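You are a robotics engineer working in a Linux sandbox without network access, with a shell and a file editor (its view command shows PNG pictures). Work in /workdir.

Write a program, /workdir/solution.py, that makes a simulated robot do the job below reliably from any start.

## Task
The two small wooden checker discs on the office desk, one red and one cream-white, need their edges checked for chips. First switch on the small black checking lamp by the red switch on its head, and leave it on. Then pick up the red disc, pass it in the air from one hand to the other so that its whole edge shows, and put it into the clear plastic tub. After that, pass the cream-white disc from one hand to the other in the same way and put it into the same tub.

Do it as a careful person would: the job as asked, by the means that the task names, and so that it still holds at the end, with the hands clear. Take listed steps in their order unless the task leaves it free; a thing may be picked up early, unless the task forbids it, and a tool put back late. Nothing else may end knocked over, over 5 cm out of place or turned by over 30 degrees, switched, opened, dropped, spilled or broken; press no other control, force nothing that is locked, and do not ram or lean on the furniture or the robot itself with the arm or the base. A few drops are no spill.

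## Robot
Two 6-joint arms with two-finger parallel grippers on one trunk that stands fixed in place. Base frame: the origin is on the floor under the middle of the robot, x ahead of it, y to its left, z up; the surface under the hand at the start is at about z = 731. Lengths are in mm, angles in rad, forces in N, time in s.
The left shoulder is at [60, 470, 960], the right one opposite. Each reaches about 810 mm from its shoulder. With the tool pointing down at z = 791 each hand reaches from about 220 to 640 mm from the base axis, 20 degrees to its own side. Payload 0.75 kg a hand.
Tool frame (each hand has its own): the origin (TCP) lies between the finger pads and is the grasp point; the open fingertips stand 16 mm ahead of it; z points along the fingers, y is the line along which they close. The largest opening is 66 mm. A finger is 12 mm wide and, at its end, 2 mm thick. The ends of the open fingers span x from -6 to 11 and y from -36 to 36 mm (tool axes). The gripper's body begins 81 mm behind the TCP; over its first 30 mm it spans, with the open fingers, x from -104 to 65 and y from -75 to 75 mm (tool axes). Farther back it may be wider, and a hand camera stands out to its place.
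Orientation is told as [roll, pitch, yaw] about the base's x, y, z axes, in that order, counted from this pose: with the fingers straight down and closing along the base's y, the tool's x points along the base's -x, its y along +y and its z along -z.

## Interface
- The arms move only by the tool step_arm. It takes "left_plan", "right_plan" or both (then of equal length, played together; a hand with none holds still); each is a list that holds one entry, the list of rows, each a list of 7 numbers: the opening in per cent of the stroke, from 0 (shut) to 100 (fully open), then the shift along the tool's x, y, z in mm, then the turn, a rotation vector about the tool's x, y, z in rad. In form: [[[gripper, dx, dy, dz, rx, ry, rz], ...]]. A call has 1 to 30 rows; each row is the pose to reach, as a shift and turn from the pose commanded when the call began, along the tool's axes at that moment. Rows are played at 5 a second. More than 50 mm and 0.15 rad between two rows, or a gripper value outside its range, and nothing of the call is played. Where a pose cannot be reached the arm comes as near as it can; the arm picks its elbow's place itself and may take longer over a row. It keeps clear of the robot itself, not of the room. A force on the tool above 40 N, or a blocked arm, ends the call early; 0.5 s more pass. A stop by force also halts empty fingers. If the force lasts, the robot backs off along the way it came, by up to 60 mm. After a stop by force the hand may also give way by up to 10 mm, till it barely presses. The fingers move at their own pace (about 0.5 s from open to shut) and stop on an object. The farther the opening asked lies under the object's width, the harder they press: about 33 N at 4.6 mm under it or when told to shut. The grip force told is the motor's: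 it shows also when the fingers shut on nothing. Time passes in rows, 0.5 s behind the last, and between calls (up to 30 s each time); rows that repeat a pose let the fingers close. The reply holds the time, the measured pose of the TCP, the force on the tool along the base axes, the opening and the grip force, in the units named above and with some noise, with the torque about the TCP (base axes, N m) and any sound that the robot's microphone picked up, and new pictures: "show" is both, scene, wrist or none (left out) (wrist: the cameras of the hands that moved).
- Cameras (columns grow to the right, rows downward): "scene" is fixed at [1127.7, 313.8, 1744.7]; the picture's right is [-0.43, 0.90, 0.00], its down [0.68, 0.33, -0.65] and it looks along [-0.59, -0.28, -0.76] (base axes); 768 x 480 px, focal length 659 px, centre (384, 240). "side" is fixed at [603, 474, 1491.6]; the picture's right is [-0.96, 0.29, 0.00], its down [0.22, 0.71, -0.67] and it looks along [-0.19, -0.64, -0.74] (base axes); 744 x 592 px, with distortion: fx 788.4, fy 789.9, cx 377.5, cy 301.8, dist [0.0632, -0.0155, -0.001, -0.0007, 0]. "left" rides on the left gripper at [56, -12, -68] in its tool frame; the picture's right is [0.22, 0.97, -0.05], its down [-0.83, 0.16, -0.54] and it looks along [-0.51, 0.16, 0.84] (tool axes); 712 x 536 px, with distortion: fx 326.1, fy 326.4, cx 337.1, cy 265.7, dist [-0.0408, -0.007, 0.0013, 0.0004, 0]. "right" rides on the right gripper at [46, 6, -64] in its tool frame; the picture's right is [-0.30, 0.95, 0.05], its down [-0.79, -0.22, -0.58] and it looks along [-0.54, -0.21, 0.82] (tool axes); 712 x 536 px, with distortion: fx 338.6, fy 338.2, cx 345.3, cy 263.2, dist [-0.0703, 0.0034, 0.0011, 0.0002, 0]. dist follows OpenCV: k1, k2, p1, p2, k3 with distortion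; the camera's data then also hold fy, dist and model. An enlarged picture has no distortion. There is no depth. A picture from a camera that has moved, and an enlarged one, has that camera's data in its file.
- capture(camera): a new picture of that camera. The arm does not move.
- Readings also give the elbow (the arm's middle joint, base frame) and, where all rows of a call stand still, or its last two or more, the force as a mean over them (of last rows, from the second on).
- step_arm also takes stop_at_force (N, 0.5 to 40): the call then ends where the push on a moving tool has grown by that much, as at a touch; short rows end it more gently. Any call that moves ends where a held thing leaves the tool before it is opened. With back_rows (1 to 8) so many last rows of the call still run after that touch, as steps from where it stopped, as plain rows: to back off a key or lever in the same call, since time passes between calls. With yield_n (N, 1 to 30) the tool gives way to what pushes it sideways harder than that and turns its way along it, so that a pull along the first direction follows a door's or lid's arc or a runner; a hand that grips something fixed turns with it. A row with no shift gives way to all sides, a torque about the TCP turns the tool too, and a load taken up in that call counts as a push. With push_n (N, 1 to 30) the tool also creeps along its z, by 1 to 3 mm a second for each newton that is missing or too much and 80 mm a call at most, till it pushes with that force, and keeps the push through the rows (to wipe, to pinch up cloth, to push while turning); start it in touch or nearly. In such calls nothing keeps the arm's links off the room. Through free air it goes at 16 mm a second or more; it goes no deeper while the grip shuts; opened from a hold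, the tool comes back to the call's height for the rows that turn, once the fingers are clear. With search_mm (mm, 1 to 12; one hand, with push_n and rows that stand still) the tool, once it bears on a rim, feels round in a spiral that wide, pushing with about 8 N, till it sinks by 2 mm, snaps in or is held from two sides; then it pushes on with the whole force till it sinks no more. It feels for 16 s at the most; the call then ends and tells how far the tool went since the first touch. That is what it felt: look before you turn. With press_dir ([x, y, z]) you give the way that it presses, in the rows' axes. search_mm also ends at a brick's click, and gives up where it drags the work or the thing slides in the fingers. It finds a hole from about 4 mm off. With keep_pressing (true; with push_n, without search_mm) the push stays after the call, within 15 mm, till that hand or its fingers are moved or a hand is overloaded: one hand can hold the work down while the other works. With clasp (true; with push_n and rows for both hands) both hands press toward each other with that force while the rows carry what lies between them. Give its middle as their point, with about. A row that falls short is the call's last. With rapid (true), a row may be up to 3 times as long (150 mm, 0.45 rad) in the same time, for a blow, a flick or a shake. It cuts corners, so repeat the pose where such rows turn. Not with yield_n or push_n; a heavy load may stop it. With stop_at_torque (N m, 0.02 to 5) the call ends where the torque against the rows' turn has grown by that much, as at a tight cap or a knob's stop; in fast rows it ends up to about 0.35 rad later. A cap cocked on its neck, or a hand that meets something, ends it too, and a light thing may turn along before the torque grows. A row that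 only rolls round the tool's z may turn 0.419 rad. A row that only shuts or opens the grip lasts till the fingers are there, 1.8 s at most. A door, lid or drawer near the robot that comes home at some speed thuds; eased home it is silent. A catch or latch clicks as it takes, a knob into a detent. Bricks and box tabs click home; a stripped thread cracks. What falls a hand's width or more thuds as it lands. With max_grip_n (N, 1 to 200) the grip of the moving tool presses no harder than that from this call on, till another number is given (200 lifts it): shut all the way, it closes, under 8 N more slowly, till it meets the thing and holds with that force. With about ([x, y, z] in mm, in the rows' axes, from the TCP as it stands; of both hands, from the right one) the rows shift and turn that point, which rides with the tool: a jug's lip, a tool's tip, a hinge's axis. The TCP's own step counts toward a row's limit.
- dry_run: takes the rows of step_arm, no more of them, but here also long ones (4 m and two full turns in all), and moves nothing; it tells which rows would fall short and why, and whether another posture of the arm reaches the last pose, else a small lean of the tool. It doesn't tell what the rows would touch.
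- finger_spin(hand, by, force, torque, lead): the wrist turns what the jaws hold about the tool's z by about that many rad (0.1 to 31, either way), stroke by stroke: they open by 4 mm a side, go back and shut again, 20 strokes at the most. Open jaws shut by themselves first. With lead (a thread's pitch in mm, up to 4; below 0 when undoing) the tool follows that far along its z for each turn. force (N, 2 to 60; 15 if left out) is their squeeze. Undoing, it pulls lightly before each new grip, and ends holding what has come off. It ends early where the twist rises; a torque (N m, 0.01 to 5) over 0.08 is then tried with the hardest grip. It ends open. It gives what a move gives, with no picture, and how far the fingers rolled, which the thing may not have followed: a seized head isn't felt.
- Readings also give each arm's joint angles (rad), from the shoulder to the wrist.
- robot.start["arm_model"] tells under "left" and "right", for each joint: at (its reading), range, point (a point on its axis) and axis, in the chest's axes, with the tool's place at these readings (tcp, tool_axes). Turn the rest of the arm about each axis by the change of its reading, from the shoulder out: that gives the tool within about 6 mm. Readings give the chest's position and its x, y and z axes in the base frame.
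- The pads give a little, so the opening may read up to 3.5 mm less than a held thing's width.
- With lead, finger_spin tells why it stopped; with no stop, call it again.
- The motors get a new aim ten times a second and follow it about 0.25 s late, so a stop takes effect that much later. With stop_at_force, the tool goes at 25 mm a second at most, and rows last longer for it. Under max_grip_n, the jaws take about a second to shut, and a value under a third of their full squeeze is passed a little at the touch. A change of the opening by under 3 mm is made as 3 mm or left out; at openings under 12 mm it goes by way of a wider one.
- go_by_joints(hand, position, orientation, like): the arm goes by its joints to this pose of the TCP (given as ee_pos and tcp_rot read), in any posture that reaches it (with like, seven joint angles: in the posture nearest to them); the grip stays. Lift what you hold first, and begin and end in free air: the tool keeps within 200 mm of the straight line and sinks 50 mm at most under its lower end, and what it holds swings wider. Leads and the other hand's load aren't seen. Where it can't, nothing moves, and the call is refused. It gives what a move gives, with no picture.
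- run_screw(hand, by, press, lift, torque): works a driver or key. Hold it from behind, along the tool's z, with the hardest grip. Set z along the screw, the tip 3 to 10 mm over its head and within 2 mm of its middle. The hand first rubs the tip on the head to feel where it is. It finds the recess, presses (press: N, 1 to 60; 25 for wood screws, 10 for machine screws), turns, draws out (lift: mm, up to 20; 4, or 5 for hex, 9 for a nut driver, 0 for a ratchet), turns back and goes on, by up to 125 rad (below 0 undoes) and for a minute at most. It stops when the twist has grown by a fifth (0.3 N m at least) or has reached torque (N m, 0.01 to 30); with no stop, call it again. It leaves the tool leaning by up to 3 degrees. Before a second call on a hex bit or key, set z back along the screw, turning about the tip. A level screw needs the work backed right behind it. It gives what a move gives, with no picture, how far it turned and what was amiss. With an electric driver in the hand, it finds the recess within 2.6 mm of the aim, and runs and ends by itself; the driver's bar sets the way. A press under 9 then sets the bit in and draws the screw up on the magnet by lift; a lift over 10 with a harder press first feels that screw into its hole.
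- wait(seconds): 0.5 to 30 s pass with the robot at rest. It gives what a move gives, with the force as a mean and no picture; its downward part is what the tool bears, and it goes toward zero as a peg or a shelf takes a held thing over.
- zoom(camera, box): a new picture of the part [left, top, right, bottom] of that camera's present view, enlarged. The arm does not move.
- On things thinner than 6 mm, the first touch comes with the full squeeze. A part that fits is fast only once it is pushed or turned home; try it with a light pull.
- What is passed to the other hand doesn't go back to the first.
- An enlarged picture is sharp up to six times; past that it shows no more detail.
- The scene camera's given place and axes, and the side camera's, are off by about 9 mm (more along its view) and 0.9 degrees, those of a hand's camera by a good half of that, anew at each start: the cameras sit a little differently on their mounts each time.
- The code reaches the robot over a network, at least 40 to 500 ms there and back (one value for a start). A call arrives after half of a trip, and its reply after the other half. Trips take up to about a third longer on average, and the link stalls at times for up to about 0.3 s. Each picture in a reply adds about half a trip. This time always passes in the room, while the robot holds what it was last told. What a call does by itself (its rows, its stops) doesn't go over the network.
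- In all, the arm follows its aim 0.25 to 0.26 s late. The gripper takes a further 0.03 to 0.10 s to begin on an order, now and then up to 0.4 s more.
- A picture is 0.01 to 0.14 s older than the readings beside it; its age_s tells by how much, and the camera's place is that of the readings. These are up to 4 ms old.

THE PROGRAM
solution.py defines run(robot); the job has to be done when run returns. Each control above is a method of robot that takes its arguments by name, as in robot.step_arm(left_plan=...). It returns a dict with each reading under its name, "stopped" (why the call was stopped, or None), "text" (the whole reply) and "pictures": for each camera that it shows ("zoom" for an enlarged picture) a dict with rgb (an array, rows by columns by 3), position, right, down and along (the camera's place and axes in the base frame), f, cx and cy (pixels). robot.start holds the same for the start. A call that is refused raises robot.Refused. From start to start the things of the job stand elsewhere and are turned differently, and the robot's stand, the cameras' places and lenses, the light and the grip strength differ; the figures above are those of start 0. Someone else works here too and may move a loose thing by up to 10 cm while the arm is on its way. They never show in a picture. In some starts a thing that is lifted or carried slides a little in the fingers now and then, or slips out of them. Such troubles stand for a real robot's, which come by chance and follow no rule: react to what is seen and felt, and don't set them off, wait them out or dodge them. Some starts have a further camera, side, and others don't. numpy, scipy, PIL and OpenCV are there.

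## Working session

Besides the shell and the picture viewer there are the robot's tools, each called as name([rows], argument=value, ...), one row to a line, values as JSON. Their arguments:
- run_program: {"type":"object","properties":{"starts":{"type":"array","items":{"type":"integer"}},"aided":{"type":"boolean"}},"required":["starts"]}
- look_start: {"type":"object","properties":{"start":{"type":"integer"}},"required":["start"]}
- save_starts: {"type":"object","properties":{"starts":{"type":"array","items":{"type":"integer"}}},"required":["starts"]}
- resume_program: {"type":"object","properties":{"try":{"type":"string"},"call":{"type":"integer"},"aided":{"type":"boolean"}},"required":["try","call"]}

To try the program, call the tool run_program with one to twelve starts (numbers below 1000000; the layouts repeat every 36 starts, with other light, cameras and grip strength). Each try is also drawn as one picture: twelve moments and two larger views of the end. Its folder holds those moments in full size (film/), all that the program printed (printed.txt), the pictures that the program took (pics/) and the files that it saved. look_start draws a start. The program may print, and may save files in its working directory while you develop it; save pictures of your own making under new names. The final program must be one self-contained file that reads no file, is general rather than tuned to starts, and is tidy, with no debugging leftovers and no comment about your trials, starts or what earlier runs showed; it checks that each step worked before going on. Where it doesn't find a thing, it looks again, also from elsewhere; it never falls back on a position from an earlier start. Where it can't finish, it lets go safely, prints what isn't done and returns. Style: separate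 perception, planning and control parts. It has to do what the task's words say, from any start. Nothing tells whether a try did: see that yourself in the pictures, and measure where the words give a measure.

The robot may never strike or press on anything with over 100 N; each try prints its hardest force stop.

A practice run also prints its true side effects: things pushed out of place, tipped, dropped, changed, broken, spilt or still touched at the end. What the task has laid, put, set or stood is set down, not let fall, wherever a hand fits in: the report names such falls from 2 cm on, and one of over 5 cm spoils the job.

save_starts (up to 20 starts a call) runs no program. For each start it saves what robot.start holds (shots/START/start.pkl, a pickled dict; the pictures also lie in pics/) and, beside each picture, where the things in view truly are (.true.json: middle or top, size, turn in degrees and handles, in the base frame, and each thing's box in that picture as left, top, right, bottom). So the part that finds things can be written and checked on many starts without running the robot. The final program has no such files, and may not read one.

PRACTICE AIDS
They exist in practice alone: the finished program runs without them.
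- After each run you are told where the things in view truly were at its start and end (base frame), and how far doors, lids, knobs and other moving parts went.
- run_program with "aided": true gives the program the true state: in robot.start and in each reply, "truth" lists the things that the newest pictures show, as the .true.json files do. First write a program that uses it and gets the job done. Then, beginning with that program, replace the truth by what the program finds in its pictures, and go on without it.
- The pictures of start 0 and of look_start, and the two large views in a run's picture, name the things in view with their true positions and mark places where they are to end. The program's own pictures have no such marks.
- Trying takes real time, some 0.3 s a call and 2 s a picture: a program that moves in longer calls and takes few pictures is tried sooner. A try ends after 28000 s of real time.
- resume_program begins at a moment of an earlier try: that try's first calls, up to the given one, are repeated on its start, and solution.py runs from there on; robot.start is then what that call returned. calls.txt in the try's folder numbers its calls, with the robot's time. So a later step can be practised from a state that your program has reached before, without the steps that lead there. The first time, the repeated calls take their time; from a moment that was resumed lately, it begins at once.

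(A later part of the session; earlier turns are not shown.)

```bash
cd /workdir && wc -l dev/p*.py && cat dev/p0*.py dev/p3*.py
```

```text
  356 dev/p0_geometry.py
  346 dev/p1_vision.py
  275 dev/p2_things.py
  378 dev/p3_planning.py
  327 dev/p4_control.py
  378 dev/p5_job.py
 2060 total
"""Switch on the checking lamp, then pass each checker disc from hand to hand and put it into the tub.

The parts, in order: geometry, models, perception, planning, control and the job itself.
Lengths are in mm and angles in rad.
"""
import itertools
from collections import namedtuple
from contextlib import suppress
from functools import partial

import cv2
import numpy as np
from scipy.ndimage import map_coordinates
from scipy.optimize import differential_evolution
from scipy.spatial import ConvexHull
from scipy.spatial.distance import cdist
from scipy.spatial.transform import Rotation


class StepFailed(Exception):
    """A step of the job did not work."""


# ======================================================================================
# Geometry
# ======================================================================================

UP = np.array([0.0, 0.0, 1.0])


def unit(v):
    return v / (np.linalg.norm(v, axis=-1, keepdims=True) + 1e-12)


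def heading(v):
    return np.arctan2(v[1], v[0])


def level(v):
    return np.array([v[0], v[1], 0.0])


def turn(rotation_vector):
    return cv2.Rodrigues(np.asarray(rotation_vector, float))[0]


def turn_vector(axes):
    return Rotation.from_matrix(axes).as_rotvec()


def about_y(angle):
    c, s = np.cos(angle), np.sin(angle)
    return np.array([[c, 0, s], [0, 1, 0], [-s, 0, c]])


def about_z(angle):
    c, s = np.cos(angle), np.sin(angle)
    return np.array([[c, -s, 0], [s, c, 0], [0, 0, 1]])


def ring(radius, z, count=32):
    angles = np.arange(count) * 2 * np.pi / count
    return np.c_[radius * np.cos(angles), radius * np.sin(angles), np.full(count, z)]


def corners(x, y, z):
    return np.array(list(itertools.product(x, y, z)), float)


class Pose:
    """A position and the three axes (as columns) of a frame."""

    def __init__(self, position, axes=np.eye(3)):
        self.position = np.asarray(position, float)
        self.axes = axes

    def __matmul__(self, other):
        return Pose(self.place(other.position), self.axes @ other.axes)

    def inverse(self):
        return Pose(-self.position @ self.axes, self.axes.T)

    def place(self, local_points):
        return np.asarray(local_points) @ self.axes.T + self.position

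    def local(self, points):
        return (np.asarray(points) - self.position) @ self.axes

    def shifted(self, shift):
        return Pose(self.position + shift, self.axes)

    def toward(self, other, share):
        """The pose that lies this share of the way to the other one."""
        axes = self.axes @ turn(share * turn_vector(self.axes.T @ other.axes))
        return Pose(self.position + share * (other.position - self.position), axes)


class Convex:
    """A convex body, as the planes that bound it."""

    def __init__(self, points):
        planes = np.unique(ConvexHull(points).equations.round(6), axis=0)
        self.normals, self.offsets = planes[:, :3], planes[:, 3]

    def hides(self, eye, points):
        """Which of the points lie in or behind the body, seen from the eye."""
        outside = self.normals @ eye + self.offsets
        rate = (points - eye) @ self.normals.T + 1e-9
        crossing = -outside / rate
        enter = np.where(rate < 0, crossing, 0).max(axis=1)
        leave = np.where(rate > 0, crossing, 1).min(axis=1)
        return np.maximum(enter, 0) < np.minimum(leave, 1)


def box_distance(points, x, y, z):
    low, high = np.array([x, y, z], float).T
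    beyond = np.maximum(low - points, points - high)
    return np.linalg.norm(np.maximum(beyond, 0), axis=-1) + np.minimum(beyond.max(axis=-1), 0)


class Block:
    """A box with these extents along the axes of a frame."""

    def __init__(self, x, y, z, pose=Pose(np.zeros(3))):
        self.extent, self.pose = (x, y, z), pose

    def points(self):
        return self.pose.place(corners(*self.extent))

    def distance(self, points):
        return box_distance(self.pose.local(points), *self.extent)


class Spheres:
    """A body that a set of spheres covers."""

    def __init__(self, centres, radii):
        self.centres, self.radii = centres, radii

    def distance(self, points):
        return (cdist(points, self.centres) - self.radii).min(axis=1)


def robust_fit(residuals, guess, prior, spread, widths):
    """Least squares with a Gaussian prior; at each step, residuals beyond that width count less."""
    x = np.array(guess, float)
    spread = np.asarray(spread, float)
    for width in widths:
        r = residuals(x)
        slopes = np.array([(residuals(x + step) - r) * 1e3 for step in np.diag(spread * 1e-3)])
        weighted = slopes / (1 + (r / width) ** 2)
        x -= spread * np.linalg.solve(weighted @ slopes.T + np.eye(len(x)), weighted @ r + (x - prior) / spread)
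    return x


# ======================================================================================
# Models of the robot and of the things
# ======================================================================================

COLOURS = ("red", "white")
HANDS = ("left", "right")
OTHER = {"left": "right", "right": "left"}
SHOULDER = {"left": np.array([59.9, 470.0, 960.0]), "right": np.array([59.9, -470.0, 960.0])}
MIRROR = {"left": np.array([-1, 1, 1, -1, 1, -1]), "right": np.ones(6)}
UPPER_ARM = np.array([59.55, 0.0, 300.0])
FOREARM = 300.0
WRIST_TO_TCP = 199.8
STRAIGHT_ELBOW = np.arctan2(UPPER_ARM[0], UPPER_ARM[2])
JOINT_MIN = np.array([-2.9, -1.6, STRAIGHT_ELBOW + 0.22, -2.95, -1.75, -2.95])
JOINT_MAX = np.array([2.9, 1.21, 2.9, 2.95, 2.1, 2.95])
POINTING_DOWN = np.diag([-1.0, 1.0, -1.0])
FULL_GAP = 66.0
FINGERTIP = np.array([3.2, 0.0, 15.6])
TIP_HALF_WIDTH = 4.75
NOMINAL_DESK_Z = 731.0
TRUNK = (Block((-250, 185), (-600, 600), (700, 835)),
         Spheres(corners([60], (-470, 470), (850, 890, 960)), np.tile([100, 90, 65], 2)))


def arm_links(hand, joints):
    """Elbow, wrist and tool pose of the ideal arm."""
    q = joints * MIRROR[hand]
    waist = about_z(q[0])
    elbow = SHOULDER[hand] + waist @ about_y(q[1]) @ UPPER_ARM
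    forearm = waist @ about_y(q[1] + q[2])
    wrist = elbow + forearm[:, 2] * FOREARM
    axes = forearm @ about_z(q[3]) @ about_y(q[4]) @ about_z(q[5])
    return elbow, wrist, Pose(wrist + axes[:, 2] * WRIST_TO_TCP, axes)


def ideal_tool(hand, joints):
    return arm_links(hand, joints)[2]


def allowed(joints, slack=0.0):
    """Whether the joints are in their ranges and the wrist is well away from the waist's axis."""
    wrist_reach = (about_y(joints[1]) @ UPPER_ARM)[0] + FOREARM * np.sin(joints[1] + joints[2])
    return (joints > JOINT_MIN - slack).all() and (joints < JOINT_MAX + slack).all() and wrist_reach > 150 - 600 * slack


def ideal_joints(hand, tool):
    """The ideal arm's postures (elbow up, wrist either way) for a tool pose; none if out of reach."""
    wrist = tool.place([0, 0, -WRIST_TO_TCP]) - SHOULDER[hand]
    span, upper = np.linalg.norm(wrist), np.linalg.norm(UPPER_ARM)
    if not 100 < span < upper + FOREARM:
        return []
    waist = heading(wrist)
    shoulder = (np.arctan2(np.hypot(wrist[0], wrist[1]), wrist[2]) - STRAIGHT_ELBOW
                - np.arccos((upper ** 2 + span ** 2 - FOREARM ** 2) / (2 * upper * span)))
    elbow = STRAIGHT_ELBOW + np.arccos((span ** 2 - upper ** 2 - FOREARM ** 2) / (2 * upper * FOREARM))
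    m = (about_z(waist) @ about_y(shoulder + elbow)).T @ tool.axes
    bend = np.arccos(np.clip(m[2, 2], -1, 1))
    return [MIRROR[hand] * [waist, shoulder, elbow, np.arctan2(s * m[1, 2], s * m[0, 2]),
                            s * bend, np.arctan2(s * m[2, 1], -s * m[2, 0])] for s in (1, -1)]


def tool_axes(azimuth, tilt, roll=0.0):
    """Fingers tilted from straight down toward the azimuth; without roll the camera is underneath."""
    return about_z(azimuth) @ about_y(np.pi - tilt) @ about_z(roll)


def tool_with_tip_at(point, axes):
    return Pose(point - axes @ FINGERTIP, axes)


def finger_section(gap, side, depth):
    """A finger's corners at this depth behind its tip: inner and outer on the camera's side, then opposite."""
    near = FINGERTIP[0] + TIP_HALF_WIDTH + 0.2 * depth + 0.6 * np.clip(depth - 42, 0, 20)
    far = FINGERTIP[0] - TIP_HALF_WIDTH - 0.362 * depth
    inner = gap / 2 - 0.3 + 0.099 * depth
    outer = gap / 2 + 2.2 + 0.437 * min(depth, 55)
    z = FINGERTIP[2] - depth
    return np.array([[x, side * y, z] for x in (near, far) for y in (inner, outer)])


def finger_bodies(tool, gap):
    return [Convex(tool.place(np.vstack([finger_section(gap, side, depth) for depth in depths])))
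            for side in (1, -1) for depths in ((0, 42), (42, 62, 95))]


class Disc:
    """A checker; its frame lies in its middle, with z along its axis."""

    RADIUS = 16.3
    THICKNESS = 9.0

    def __init__(self, colour, pose, radius=RADIUS):
        self.colour, self.pose, self.radius = colour, pose, radius
        self.position, self.normal = pose.position, pose.axes[:, 2]

    def at(self, pose):
        return Disc(self.colour, pose, self.radius)

    def points(self, count=32):
        return self.pose.place(np.vstack([ring(self.radius, side * self.THICKNESS / 2, count) for side in (1, -1)]))

    def distance(self, points):
        p = self.pose.local(points)
        flat = np.c_[np.hypot(p[:, 0], p[:, 1]), np.zeros(len(p)), p[:, 2]]
        return box_distance(flat, (-self.radius, self.radius), (-99, 99), (-self.THICKNESS / 2, self.THICKNESS / 2))


class Tub:
    """The tub, a hollow cone; its position is the middle of its foot."""

    def __init__(self, position, scale=1.02):
        self.position, self.scale = np.asarray(position, float), scale
        self.rim_radius, self.foot_radius, self.height = 51.8 * scale, 42.0 * scale, 65.8 * scale
        self.floor_z = self.position[2] + 4.5

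    def rim(self, count=48):
        return self.position + ring(self.rim_radius, self.height, count)

    def foot(self, count=48):
        return self.position + ring(self.foot_radius, 0.0, count)

    def contains(self, point):
        return np.linalg.norm(level(point - self.position)) < self.foot_radius

    def distance(self, points):
        """Distance from the wall."""
        p = points - self.position
        section = np.c_[np.hypot(p[:, 0], p[:, 1]) - self.foot_radius + 1.5, p[:, 2]]
        wall = np.array([self.rim_radius - self.foot_radius, self.height])
        share = np.clip(section @ wall / (wall @ wall), 0, 1)
        return np.linalg.norm(section - share[:, None] * wall, axis=1) - 1.5


class Lamp:
    """The checking lamp; its frame lies in the switch's pivot, with x out of the head's face and z up."""

    PIVOT_HEIGHT = 152.0
    BASE = ((-75, 92), (-164, 28), (-152, -133))
    BACK = ((-75, -55), (-164, 28), (-152, 0))
    HEAD = ((-75, 0), (-164, 28), (-24, 18))
    LEVER = ((5.0, 29.0), (-7.0, 7.0), (-3.5, 3.5))
    OFF, ON = np.radians(-25), np.radians(25)

    def __init__(self, pivot, facing, lever_angle=OFF):
        self.pose = Pose(pivot, about_z(facing))
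        self.position, self.facing, self.lever_angle = self.pose.position, facing, lever_angle
        self.parts = [Block(*extent, self.pose) for extent in (self.BASE, self.BACK, self.HEAD)]
        self.lever = Block(*self.LEVER, self.pose @ Pose(np.zeros(3), about_y(-lever_angle)))

    def lever_points(self):
        """The lever's red part, a box with rounded edges."""
        box = corners(*self.LEVER)
        inward = 1.2 * np.sign(box.mean(axis=0) - box)
        return self.lever.pose.place(np.vstack([box + inward * (1 - axis) for axis in np.eye(3)]))

    def distance(self, points):
        return np.min([block.distance(points) for block in (*self.parts, self.lever)], axis=0)


class Level:
    """All that lies below a height."""

    def __init__(self, z):
        self.z = z

    def distance(self, points):
        return points[:, 2] - self.z


class ArmModel:
    """Where a tool and its camera truly are at given joint readings.

    The errors are the joints' offsets, a shift of the whole arm, and a shift and a turn of the camera on its mount.
    """

    SPREAD = np.r_[0.025, 0.01, 0.012, 0.04, 0.04, 0.045, 18, 10, 8, 5, 4, 6, 0.006, 0.006, 0.006]

    def __init__(self, hand, given_mount, errors=np.zeros(15)):
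        self.hand, self.given_mount, self.errors = hand, given_mount, errors
        self.offsets, self.shift = errors[:6], errors[6:9]
        self.mount = Pose(given_mount.position + errors[9:12], turn(errors[12:]) @ given_mount.axes)

    def with_errors(self, errors):
        return ArmModel(self.hand, self.given_mount, errors)

    def links(self, joints):
        elbow, wrist, tool = arm_links(self.hand, joints + self.offsets)
        return elbow + self.shift, wrist + self.shift, tool.shifted(self.shift)

    def tool(self, joints):
        return self.links(joints)[2]

    def camera(self, joints):
        return self.tool(joints) @ self.mount

    def joints(self, tool, near=np.zeros(6)):
        """The readings that put the tool there, nearest to the given ones; None if out of reach."""
        postures = [q - self.offsets for q in ideal_joints(self.hand, tool.shifted(-self.shift))]
        return min(filter(allowed, postures), key=lambda q: np.abs(q - near).sum(), default=None)


# ======================================================================================
# Planning: free ways
# ======================================================================================

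def finger_points(gap):
    sections = np.array([finger_section(gap, side, depth) for side in (1, -1) for depth in np.linspace(0, 95, 24)])
    return np.vstack([sections.reshape(-1, 3), sections[:, 1::2].mean(axis=1)])


def hand_spheres(model, gap, load=None):
    """Spheres that cover a hand and the disc it holds, in the tool's frame."""
    parts = [(finger_points(gap), 0), ([model.mount.position], 16),
             (corners((-14, 14), np.linspace(-60, 60, 7), [-96]), 21),
             ([(-80, 0, -125), (-45, 0, -130)], 30), (corners([0], [0], (-130, -165, -200)), 36)]
    if load:
        parts.append((load.points(16), 0))
    return Spheres(np.vstack([centres for centres, _ in parts]),
                   np.concatenate([np.full(len(centres), radius) for centres, radius in parts]))


def bearing(hand, point):
    return heading(point - SHOULDER[hand])


def strain(joints):
    """A cost that grows as the joints near their limits, and as the elbow or the wrist gets straight."""
    room = np.r_[np.minimum(joints - JOINT_MIN, JOINT_MAX - joints), abs(joints[4])]
    return float(np.clip(1 - room / [0.2, 0.1, 0.5, 1.2, 0.2, 0.8, 0.25], 0, 1) @ [1, 1, 3, 1, 1, 1, 2.5])


class Workspace:
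    """One arm among the obstacles it has to keep clear of; only its fingers may go down to the height support_z."""

    MARGIN = 30.0

    def __init__(self, model, gap, obstacles, load=None, support_z=-np.inf):
< truncated lines 401-445 >
...art), self.tip(goal)
        count = 2 + int(max(np.linalg.norm(last - first) / 15, np.abs(goal - start).max() / 0.12))
        points = np.linspace(first, last, count)
        path = np.array([self.with_tip_at(*step) for step in zip(np.linspace(start, goal, count), points)])
        on_line = all(np.linalg.norm(self.tip(joints) - point) < 3 for joints, point in zip(path, points))
        return list(path) if on_line and all(allowed(joints, 0.05) for joints in path[1:]) else None

    @staticmethod
    def swing(start, goal):
        """Postures that turn each joint evenly from one posture to another."""
        return list(np.linspace(start, goal, 2 + int(np.abs(goal - start).max() / 0.05)))

    def hop(self, start, path):
        """Postures that cover the path's first bit with shoulder and elbow first both rising, then both sinking.

        The rest of the path is given with them.
        """
        count = 1 + len(list(itertools.takewhile(lambda joints: abs(joints[1] - start[1]) < 0.08, path[1:4])))
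        goal = path[count - 1]
        raised = np.r_[start[0], np.minimum(start, goal)[1:3] - 0.012, start[3:]]
        if min(map(self.clearance, np.linspace(start, raised, 8))) < min(self.clearance(start) - 5, 5):
            raise StepFailed(f"no room over the {self.hand} hand")
        return [raised, goal], path[count:]

    def route(self, start, goal, lowest=0.0):
        """A free path between two postures that travels no lower than the given height."""
        ends = (self.tip(start), self.tip(goal))
        base = max(lowest, min(end[2] for end in ends))
        best, best_lack = None, self.MARGIN - 5
        for rise, draw_in in itertools.product((0, 35, 70, 130, 200, 270), (0, 50, 130, 250)):
            stops = [self.with_tip_at(joints, self._above(end, base + rise, draw_in))
                     for joints, end in zip((start, goal), ends)]
            if all(allowed(stop, 0.05) or (stop == start).all() for stop in stops):
                legs = [self.line(*leg) or self.swing(*leg) for leg in zip([start, *stops], [*stops, goal])]
                path = [start] + [joints for leg in legs for joints in leg[1:]]
                lack = self._lack_of_room(path)
                if lack <= 0:
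                    return path
                if lack < best_lack - 2:
                    best, best_lack = path, lack
        if best is None:
            raise StepFailed(f"no free way for the {self.hand} hand")
        return best

    def _above(self, point, height, draw_in):
        outward = level(point - SHOULDER[self.hand])
        draw_in = np.clip(np.linalg.norm(outward) - 280, 0, draw_in)
        return point - draw_in * unit(outward) + UP * max(0, height - point[2])

    def _lack_of_room(self, path):
        """By how much the path falls short of the margin, which near its ends is only what those have."""
        room = np.array([self.clearance(joints) for joints in path])
        gone = np.r_[0, np.linalg.norm(np.diff([self.tip(joints) for joints in path], axis=0), axis=1).cumsum()]
        if room.min() < min(room[0] - 2, room[-1] - 2, 5):
            return np.inf
        wanted = np.minimum(self.MARGIN, np.minimum(room[0] + 0.15 * gone, room[-1] + 0.15 * (gone[-1] - gone)) - 3)
        return (wanted - room).max()


# ======================================================================================
# Planning: postures for each step
# ======================================================================================

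def cheapest(options):
    """The plan of the cheapest (cost, plan) pair; None if there is none."""
    return min(options, key=lambda option: option[0], default=(0, None))[1]


def crowding(room, wanted):
    """A cost for having less room than wanted."""
    return 10 * max(0.0, 1 - room / wanted) ** 2


def chain(model, tools, near=np.zeros(6)):
    """Postures for these tool poses, each close to the one before; None if there are none such."""
    postures = []
    for tool in tools:
        near = model.joints(tool, near)
        if near is None or (postures and np.abs(near - postures[-1]).max() > 1.2):
            return None
        postures.append(near)
    return postures


def parked_posture(model):
    inward = -0.45 * np.sign(SHOULDER[model.hand][1])
    tip = SHOULDER[model.hand] + about_z(inward) @ [245, 0, 70]
    return model.joints(tool_with_tip_at(tip, tool_axes(inward, 0.3)))


Viewpoint = namedtuple("Viewpoint", "back side height roll aim", defaults=(0.0, 0.3))


def viewing_posture(space, target, viewpoint):
    """A posture in which the hand's camera sees the target past the fingers, close to the wished viewpoint.

    That tells how far the camera stands back toward the shoulder, aside and above, how it is rolled about
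    its line of sight, and the angle between that line and the fingers.
    """
    radial = about_z(bearing(space.hand, target))
    for higher, farther in itertools.product((0, 50, 100, 150), (0, 30, -60, *range(60, 600, 40))):
        eye = target + radial @ [-viewpoint.back - farther, viewpoint.side, viewpoint.height + higher]
        sight = unit(target - eye)
        under = unit(np.cross(radial[:, 1], sight))
        axes = np.c_[under, np.cross(sight, under), sight] @ about_z(viewpoint.roll) @ about_y(viewpoint.aim)
        joints = space.model.joints(Pose(eye - axes @ space.model.mount.position, axes))
        if joints is not None and strain(joints) < 2 and space.clearance(joints) > space.MARGIN:
            return joints
    return None


Flip = namedtuple("Flip", "hand axes postures")


def flip_tools(lamp, axes):
    """Tool poses to flip the lever with shut fingers: standing off, under the lever, and having raised it."""
    fingers = finger_points(0.0)
    tool = tool_with_tip_at(lamp.lever.pose.place([24, 0, -3.5]) + 6 * unit(level(axes[:, 2])), axes)

    def beneath(angle, room):
        lever = Lamp(lamp.position, lamp.facing, angle).lever
        rises = np.arange(-30, 45, 0.5)
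        return tool.shifted(UP * next((rise for rise in rises
                                       if lever.distance(tool.place(fingers) + UP * rise).min() < room), 0))

    under = beneath(Lamp.OFF, 7.0)
    return [under.shifted(-55 * axes[:, 2]), under, beneath(Lamp.ON, 0.5)]


def plan_flip(spaces, lamp):
    """Which hand flips the lever, and from which side."""
    options = []
    for swing, tilt in itertools.product(np.radians(np.arange(-75, 76, 15)), np.radians([88, 80, 72, 64])):
        axes = tool_axes(lamp.facing + np.pi + swing, tilt)
        tools = flip_tools(lamp, axes)
        for space in spaces:
            postures = chain(space.model, tools)
            if postures:
                room = min(space.clearance(joints) for joints in postures)
                cost = strain(postures[1]) + crowding(room, 14) + abs(swing) + 4 * abs(tilt - np.radians(88))
                if room > 5:
                    options.append((cost, Flip(space.hand, axes, postures)))
    return cheapest(options)


def grasp_gap(disc):
    return 2 * disc.radius + 18


def grasp_tools(disc, axes, depth=3.3):
    """Tool poses over and round a disc; the fingertips' lowest corners end this far below its middle."""
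    rise = TIP_HALF_WIDTH * abs(axes[2, 0]) - depth
    tool = tool_with_tip_at(disc.position + rise * UP + 4 * level(axes[:, 2]), axes)
    return [tool.shifted(-40 * axes[:, 2]), tool]


def plan_grasp(space, disc, near):
    """Postures over and round a disc, to take it by its edge across a level diameter; None if the hand can't."""
    outward = bearing(space.hand, disc.position)
    if abs(disc.normal[2]) > 0.98:
        swings = np.radians(np.arange(-165, 166, 15))
    else:
        swings = [heading(side * disc.normal @ about_z(outward)) for side in (1, -1)]
    options = []
    for swing, tilt in itertools.product(swings, np.radians(np.arange(10, 46, 5))):
        postures = chain(space.model, grasp_tools(disc, tool_axes(outward + swing, tilt)))
        if postures:
            room = min(space.clearance(joints) for joints in postures)
            cost = (max(map(strain, postures)) + crowding(room, 20) + abs(swing) + 4 * abs(tilt - np.radians(30))
                    + 0.2 * np.abs(postures[0] - near).sum())
            if room > 2:
                options.append((cost, postures))
    return cheapest(options)


def plan_shove(space, disc, near, toward):
    """Postures that shove a disc toward a point with one open finger: over it, round it, along, and off it."""
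    way = level(toward - disc.position)
    options = []
    for slant, side, tilt, length in itertools.product(np.radians(np.arange(-75, 76, 15)), (1, -1),
                                                       np.radians([0, 15, 30, 42]), (100, 60, 35)):
        shift = about_z(slant) @ unit(way) * min(length, np.linalg.norm(way) + 9)
        axes = tool_axes(heading(shift) + side * np.pi / 2, tilt)
        over, around = grasp_tools(disc, axes, 2.5)
        along = [around.shifted(share * shift) for share in np.linspace(0, 1, 5)]
        postures = chain(space.model, [over, *along, over.shifted(shift - 6 * unit(shift))])
        if postures:
            room = min(space.clearance(joints) for joints in postures)
            cost = (max(map(strain, postures)) + crowding(room, 20) + abs(tilt - 0.4) - shift @ unit(way) / 25
                    + 0.2 * np.abs(postures[0] - near).sum())
            if room > 3:
                options.append((cost, postures))
    return cheapest(options)


Handover = namedtuple("Handover", "giving taking side")
PINCH_GAP = 36.0


def pinch_tools(giving_tool, load, side, standoffs):
    """Poses, this far back, from which the other hand pinches the faces of the disc that this tool holds."""
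    inward = unit(np.cross(load.normal, [0, 1, 0]))
    axes = np.c_[np.cross(side * load.normal, inward), side * load.normal, inward]
    return [giving_tool @ tool_with_tip_at(load.position - (2.5 + back) * inward, axes) for back in standoffs]


def plan_handover(giver, taker, load, above):
    """Where and how the hands meet, as near as can be to the given point."""
    across = heading(SHOULDER[taker.hand] - SHOULDER[giver.hand])
    places = corners(np.arange(300, 601, 30), np.arange(-270, 271, 30), [above[2]])
    options = []
    for place in sorted(places, key=lambda p: np.linalg.norm(p - above)):
        detour = np.linalg.norm(place - above) / 40
        if options and detour > min(cost for cost, _ in options):
            break
        for swing, tilt, side in itertools.product((0, 0.3, -0.3, 0.6, -0.6), np.radians([45, 60, 75]), (1, -1)):
            axes = tool_axes(across + swing, tilt)
            tool = Pose(place - axes @ load.position, axes)
            giving, taking = giver.model.joints(tool), chain(taker.model, pinch_tools(tool, load, side, (75, 0)))
            if giving is not None and taking:
                room = min(giver.clearance(giving), *(taker.clearance(joints) for joints in taking))
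                cost = detour + strain(giving) + strain(taking[1]) + crowding(room, 40) + abs(tilt - np.radians(60))
                if room > 15:
                    options.append((cost + 0.5 * abs(swing), Handover(giving, taking[0], side)))
    return cheapest(options)


def grip_width(load):
    """How wide a held disc is between the fingers."""
    return Disc.THICKNESS if abs(load.normal[1]) > 0.7 else 2 * load.radius


def release_gap(load):
    return grip_width(load) + 8


def lowered_tool(load, axes, place, z):
    """The tool pose that holds the disc over the place, with its lowest point at this height."""
    return Pose(level(place - axes @ load.position) + (z - (load.points(16) @ axes[2]).min()) * UP, axes)


def plan_release(space, tub, contents, load):
    """Tool poses over the tub and in it that set the held disc down as low as can be; None if the hand can't.

    Between them, shoulder and elbow turn the same way. In the second the disc leans, and the fingers leave
    along its faces, so that it tends to end lying flat.
    """
    azimuth, hand = bearing(space.hand, tub.position), space.hand_spheres
    shoulder = SHOULDER[space.hand] + space.model.shift

    def way_in(swing, tilt, roll, outward, aside, drop, lean):
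        place = tub.position + about_z(azimuth) @ [outward, aside, 0]
        inside = lowered_tool(load, tool_axes(azimuth + swing, tilt, roll), place, tub.floor_z + drop)
        over = lowered_tool(load, tool_axes(azimuth + swing, tilt - lean, roll), place, tub.rim()[0, 2] + 14)
        low, high = (tool.place([0, 0, -WRIST_TO_TCP]) - shoulder for tool in (inside, over))
        reach = np.sqrt(max(1.01 * low @ low - high[2] ** 2, 0))
        return [over.shifted(reach * unit(level(low)) - level(high)), inside]

    def cost(values):
        postures = chain(space.model, way_in(*values))
        if postures is None:
            return 1000 - 100 * values[1]
        tools = [space.model.tool(joints) for joints in np.linspace(*postures, 6)]
        passing = np.array([tool.place(hand.centres) for tool in tools])
        wall = (tub.distance(passing.reshape(-1, 3)).reshape(6, -1) - hand.radii).min()
        beside = min((other.distance(passing[-1]).min() for other in contents), default=np.inf)
        normal, way_out = tools[-1].axes @ load.normal, unit(tools[-2].position - tools[-1].position)
        stays_on_edge = max(0.0, 1 - abs(normal[2]) / 0.42, min(1.0, np.sign(normal[2]) * normal @ way_out / 0.35))
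        drop = values[5]
        return (drop / 6 + (drop / 11) ** 2 + 2.6 * stays_on_edge
                + 2 * crowding(wall, 6) + crowding(beside, 4) + crowding(min(map(space.clearance, postures)), 15)
                + 0.3 * max(map(strain, postures)) + np.ptp(postures, axis=0).max())

    bounds = [(-0.6, 0.6), (0, 1.1), (-2.9, 2.9), (-25, 28), (-25, 25), (2.5, 36), (-0.15, 0.45)]
    best = differential_evolution(cost, bounds, popsize=10, maxiter=70, tol=0, seed=0, polish=False)
    return way_in(*best.x) if best.fun < 35 else None


def plan_peek(space, tool, target):
    """A posture drawn back on the level from this tool pose, just so far that the camera sees the target well."""
    camera = tool @ space.model.mount
    options = []
    for length in range(0, 101, 10):
        shift = -length * unit(level(camera.axes[:, 2]))
        postures = chain(space.model, [tool, tool.shifted(shift)])
        if postures:
            off_view = np.arccos(unit(camera.shifted(shift).local(target))[2])
            options.append((max(off_view, 0.4) + length / 500 + crowding(space.clearance(postures[1]), 20), postures[1]))
    return cheapest(options)


def plan_set_down(space, load, place):
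    """Postures over and at a place on the desk that lay the held disc down there; None if the hand can't."""
    axes = tool_axes(bearing(space.hand, place), np.radians(30), abs(load.normal[1]))
    tool = lowered_tool(load, axes, place, place[2] + 4)
    return chain(space.model, [tool.shifted(-50 * axes[:, 2]), tool])
```

```bash
cd /workdir && cat dev/p4*.py
```

```text
# ======================================================================================
# Control
# ======================================================================================

class Refused(StepFailed):
    """A move was not begun."""


class Stopped(StepFailed):
    """A move ended early."""


def read_tool(reply, hand):
    axes = Rotation.from_euler("xyz", reply[f"{hand}_tcp_rot"]).as_matrix() @ POINTING_DOWN
    return Pose(reply[f"{hand}_ee_pos"], axes)


def read_joints(reply, hand):
    """The six joints' readings, refined by the tool's pose, which is told more finely."""
    tool, coarse = read_tool(reply, hand), np.delete(reply[f"{hand}_joint angles"], 2)

    def misfit(joints):
        error = tool.inverse() @ ideal_tool(hand, joints)
        return np.r_[error.position / 0.03, turn_vector(error.axes) / 0.0005]

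    return robust_fit(misfit, coarse, coarse, np.full(6, 0.01), (1e6, 1e6))


def friction_band(joints):
    """Middle and half width of the range in which a joint's command may lead it without moving it."""
    upper_reach = (about_y(joints[1]) @ UPPER_ARM)[0]
    load = (25 * upper_reach + 13.4 * FOREARM * np.sin(joints[1] + joints[2])) / 1000
    middle = np.array([0, -4.15 - 2.7 * load, -4.25, 0, 0, 0])
    half_width = np.array([2.2, 8.85 + 1.3 * abs(load), 7.25, 2.5, 2.7, 2.0])
    return middle / 1000, half_width / 1000


class Arm:
    """Drives one arm by joint postures, making up for the sag and the friction of its joints."""

    FAST, STEADY, GENTLE = 34.0, 18.0, 7.0
    LEVERAGE = np.array([600, 600, 450, 150, 200, 60])
    HARDEST_WRIST_LEAD = 0.08
    PAD_GIVE = 1.5

    def __init__(self, robot, hand, calibration):
        self.robot, self.hand, self.calibration = robot, hand, calibration
        self._read(robot.start)
        self.commanded, self.opening = self.joints, self.gap
        self.load = self.last_held = None

    @property
    def model(self):
        return self.calibration.models[self.hand]

    @property
    def tool(self):
        return self.model.tool(self.joints)

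    @property
    def held(self):
        """The disc in the fingers, in the base frame; load is the same in the tool's frame."""
        return self.load.at(self.tool @ self.load.pose)

    def miss(self, goal):
        """How far the fingertips are from where this posture has them."""
        tips = corners([FINGERTIP[0]], (-20, 20), [FINGERTIP[2]])
        return np.linalg.norm(self.tool.place(tips) - self.model.tool(goal).place(tips), axis=1).max()

    def take_command(self):
        """Command the present pose outright, as all later moves count from the pose commanded before."""
        command = self.joints + friction_band(self.joints)[0]
        tool = ideal_tool(self.hand, command)
        self._call("go_by_joints", command, hand=self.hand, position=tool.position.tolist(),
                   orientation=Rotation.from_matrix(tool.axes @ POINTING_DOWN).as_euler("xyz").tolist(),
                   like=np.insert(command, 2, 0).tolist())

    def follow(self, path, pace):
        """Move through the postures, by at most pace mm in a row."""
        self._play(self._commands(path, pace))

    def settle(self, goal, tolerance, tries=4):
        """Correct the command until the arm is at the goal, without bearing hard on what stops it."""
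        for _ in range(tries):
            if self.miss(goal) < tolerance:
                break
            error, lead = goal - self.joints, self.commanded - self.joints
            middle, half_width = friction_band(goal)
            needed = middle + 0.8 * np.sign(error) * half_width
            lead = np.where((error * (lead - needed) > 0) | (np.arange(6) > 2), lead, needed)
            bound = half_width + [0.008, 0.008, 0.008, 0.016, 0.016, 0.016]
            lead = np.clip(lead, middle - bound, middle + bound)
            self._play([np.where(np.abs(error) * self.LEVERAGE > tolerance / 3, goal + lead, self.commanded)] * 2)
        return self.miss(goal)

    def pry_up(self, height):
        """Raise the fingertips against a lever until it clicks, they are at this height, or they press too hard.

        Only the wrist moves, because the friction of the big joints would count toward the force limit.
        """
        for _ in range(14):
            missing = height - self.tool.place(FINGERTIP)[2]
            if missing < 1.5 or np.linalg.norm((self.commanded - self.joints)[3:5]) > self.HARDEST_WRIST_LEAD:
                return
            _, wrist, tool = arm_links(self.hand, self.commanded)
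            axes = turn(unit(np.cross(tool.axes[:, 2], UP)) * min(missing, 8) / WRIST_TO_TCP) @ tool.axes
            command = min(ideal_joints(self.hand, Pose(wrist + WRIST_TO_TCP * axes[:, 2], axes)),
                          key=lambda joints: np.abs(joints - self.commanded).sum())
            reply = self._play([(self.commanded + command) / 2, command, command])
            if "click" in str(reply.get("heard")):
                return

    def set_opening(self, gap):
        """Move the fingers, and wait for them; a stop halts them, but also relaxes the arm for a second go."""
        self.opening = float(np.clip(gap, 0, FULL_GAP))
        try:
            self._play([self.commanded] * 5)
        except Stopped:
            self._play([self.commanded] * 5)

    def grip(self, disc):
        """Shut the fingers on the disc; if they miss it, they open again."""
        held, opening = self.tool.inverse() @ disc.pose, self.opening
        load = disc.at(held.shifted([0, -held.position[1], 0]))
        with suppress(Stopped):
            self.set_opening(0)
        if abs(self.gap + self.PAD_GIVE - grip_width(load)) > 4:
            self.set_opening(opening)
            raise StepFailed(f"the {self.hand} hand missed the {disc.colour} disc")
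        self.load = load

    def let_go(self, gap):
        self.last_held, self.load = self.held, None
        self.set_opening(gap)

    def view(self):
        reply = self._play([self.commanded], show="wrist")
        return self.calibration.place(View(reply["pictures"][self.hand], self.hand, self.joints, self.gap))

    def update(self):
        self._play([self.commanded])

    def _commands(self, path, pace):
        """One command for each row, with a soft start and end; each leads its posture by the joints' friction."""
        path = np.array([self.joints, *path])
        gone = np.r_[0, np.cumsum([max(self._stride(a, b), 200 * np.abs(b - a).max(), 1e-6)
                                   for a, b in zip(path, path[1:])])]
        count = int(gone[-1] / pace) + 3
        speeds = np.minimum(np.minimum(np.arange(1, count + 1), np.arange(count, 0, -1)), 3)
        marks = gone[-1] * speeds.cumsum() / speeds.sum()
        resting = np.ptp(path, axis=0) * self.LEVERAGE < 0.3
        lead = np.where(resting, friction_band(self.joints)[0], self.commanded - self.joints)
        commands, previous = [], self.joints
        for joints in np.transpose([np.interp(marks, gone, column) for column in path.T]):
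            middle, half_width = friction_band(joints)
            moving = np.abs(joints - previous) * self.LEVERAGE > 0.3
            lead = np.where(moving, middle + np.sign(joints - previous) * half_width, lead)
            previous = np.where(moving, joints, previous)
            commands.append(joints + lead)
        return commands + commands[-1:]

    def _stride(self, first, second):
        """The tool's way between two postures; a turn counts as the shift that takes as long."""
        step = ideal_tool(self.hand, first).inverse() @ ideal_tool(self.hand, second)
        return max(np.linalg.norm(step.position), 310 * np.linalg.norm(turn_vector(step.axes)))

    def _play(self, commands, **options):
        steps = [self.commanded]
        for command in commands:
            steps += list(np.linspace(steps[-1], command, int(self._stride(steps[-1], command) / 43) + 2)[1:])
        for first in range(1, len(steps), 30):
            batch = steps[first:first + 30]
            origin = ideal_tool(self.hand, self.commanded).inverse()
            moves = [origin @ ideal_tool(self.hand, joints) for joints in batch]
            rows = [np.r_[100 * self.opening / FULL_GAP, move.position, turn_vector(move.axes)].tolist()
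                    for move in moves]
            reply = self._call("step_arm", batch[-1], **{f"{self.hand}_plan": [rows]}, **options)
        return reply

    def _call(self, control, command, **arguments):
        try:
            reply = getattr(self.robot, control)(**arguments)
        except self.robot.Refused as refusal:
            raise Refused(f"the {self.hand} arm refused a move: {refusal}") from refusal
        self._read(reply)
        stopped = reply["stopped"] or (self._astray(command) and f"the {self.hand} arm did not get where it was sent")
        self.commanded = self.joints if stopped else command
        if stopped and control == "step_arm":
            with suppress(Refused, Stopped):
                self.take_command()
        if self.load and self.gap < 2.5:
            self.let_go(0)
            raise StepFailed(f"the {self.last_held.colour} disc slipped from the {self.hand} hand")
        if stopped:
            raise Stopped(stopped)
        return reply

    def _astray(self, command):
        """Whether the arm is much farther from its command than sag and friction explain."""
        middle, half_width = friction_band(self.joints)
        lead = np.clip(command - self.joints, middle - half_width, middle + half_width)
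        return self._stride(self.joints + lead, command) > 55

    def _read(self, reply):
        self.joints = read_joints(reply, self.hand)
        self.gap = min(reply[f"{self.hand}_finger_gap"], FULL_GAP)


class Station:
    """Both arms together with what is known of the things round them; moves them without collisions."""

    TRAVEL_HEIGHT = 205.0
    STRETCHED_ELBOW = 1.25

    def __init__(self, robot):
        self.robot = robot
        self.calibration = Calibration({hand: read_tool(robot.start, hand).inverse()
                                        @ given_pose(robot.start["pictures"][hand]) for hand in HANDS})
        self.arms = {hand: Arm(robot, hand, self.calibration) for hand in HANDS}
        self.things = {}

    @property
    def desk_z(self):
        return self.calibration.desk_z

    def free_spot(self, hand):
        """A place on the bare desk that this hand reaches with ease."""
        spot = self.calibration.bare_desk()
        outward = level(spot - SHOULDER[hand])
        return spot - unit(outward) * max(0.0, np.linalg.norm(outward) - 670)

    def space(self, hand, gap=None, at=None, alone=False):
        """A hand's workspace; the thing that it works at, and with alone the other arm, are no obstacles."""
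        arm, other = self.arms[hand], self.arms[OTHER[hand]]
        obstacles = [*TRUNK, *(thing for name, thing in self.things.items() if name not in (at, "lamp"))]
        lamp, support_z = self.things.get("lamp"), -np.inf
        if lamp is None:
            obstacles.append(Level(self.desk_z + Lamp.PIVOT_HEIGHT + 20))
        elif at in COLOURS:
            support_z = self.things[at].points()[:, 2].min()
            obstacles += [part for part in (*lamp.parts, lamp.lever) if part.points()[:, 2].max() > support_z + 8]
        else:
            obstacles += [Level(self.desk_z), *(lamp.parts if at == "lamp" else [lamp])]
        if not alone:
            obstacles.append(Workspace(other.model, other.gap, [], other.load).body(other.joints))
        return Workspace(arm.model, max(arm.gap, arm.opening) if gap is None else gap, obstacles, arm.load, support_z)

    def follow(self, hand, path, pace=Arm.GENTLE):
        """Move through the postures.

        At a long reach, the friction of a shoulder and an elbow that turn against each other passes for a push.
        A move that is stopped there goes on in hops.
        """
        arm, stops = self.arms[hand], 0
        while path:
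            try:
                if not stops or arm.joints[2] > self.STRETCHED_ELBOW:
                    return arm.follow(path, pace)
                postures, rest = self.space(hand).hop(arm.joints, path)
                for joints in postures:
                    arm.follow([joints], min(pace, Arm.STEADY / stops))
                path = rest
            except Stopped:
                stops += 1
                if stops > 4 or arm.joints[2] > self.STRETCHED_ELBOW:
                    raise
                path = path[np.argmin([arm.miss(joints) for joints in path]):]

    def travel(self, hand, goal, height=None):
        """Go to a posture; unless a height over the desk is given, long ways lead over all that stands on it."""
        arm, space = self.arms[hand], self.space(hand)
        if height is None:
            way = np.linalg.norm(level(space.tip(goal) - space.tip(arm.joints)))
            height = self.TRAVEL_HEIGHT if way > 150 else 0.0
        self.follow(hand, space.route(arm.joints, goal, self.desk_z + height), Arm.STEADY if arm.load else Arm.FAST)
        if arm.miss(goal) > 4:
            with suppress(Refused):
                arm.take_command()
            self.glide(hand, goal)

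    def glide(self, hand, goal, pace=Arm.GENTLE):
        """Go straight to a posture close by."""
        self.follow(hand, self.space(hand).line(self.arms[hand].joints, goal) or [goal], pace)

    def descend(self, hand, goal):
        """Go to a posture just over a surface; fingers that meet the surface sooner are eased off it."""
        arm, space = self.arms[hand], self.space(hand)
        self.glide(hand, goal)
        arm.settle(goal, 1.2, tries=2)
        short = (space.tip(arm.joints) - space.tip(goal))[2]
        if short > 0.9:
            self.glide(hand, space.with_tip_at(goal, space.tip(goal) + short * UP))

    def draw_back(self, hand, length, rise=0.0):
        """Pull the hand back along its fingers, and up."""
        arm = self.arms[hand]
        goal = self.space(hand).shifted(arm.joints, rise * UP - length * arm.tool.axes[:, 2])
        self.glide(hand, goal, 1.5 * Arm.GENTLE)

    def back_off(self, hand):
        """Take the hand away from whatever it is close to."""
        space, joints = self.space(hand), self.arms[hand].joints
        if space.clearance(joints) < 20:
            self.glide(hand, space.way_out(joints))

    def park(self, hand):
        goal = parked_posture(self.arms[hand].model)
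        if self.arms[hand].miss(goal) > 40:
            self.travel(hand, goal)

    def look(self, hand, target, viewpoint):
        """Views of the target from about this viewpoint: one, or none if the hand can't get there."""
        arm, goal = self.arms[hand], viewing_posture(self.space(hand), target, viewpoint)
        if goal is None:
            return []
        if not arm.load:
            arm.opening = FULL_GAP
        self.travel(hand, goal)
        return [arm.view()]

    def overviews(self, fresh=True):
        """Views of the fixed cameras, new or from the start."""
        cameras = [name for name in self.robot.start["pictures"] if name not in HANDS]
        return [View((self.robot.capture(camera=name) if fresh else self.robot.start)["pictures"][name])
                for name in cameras]
```

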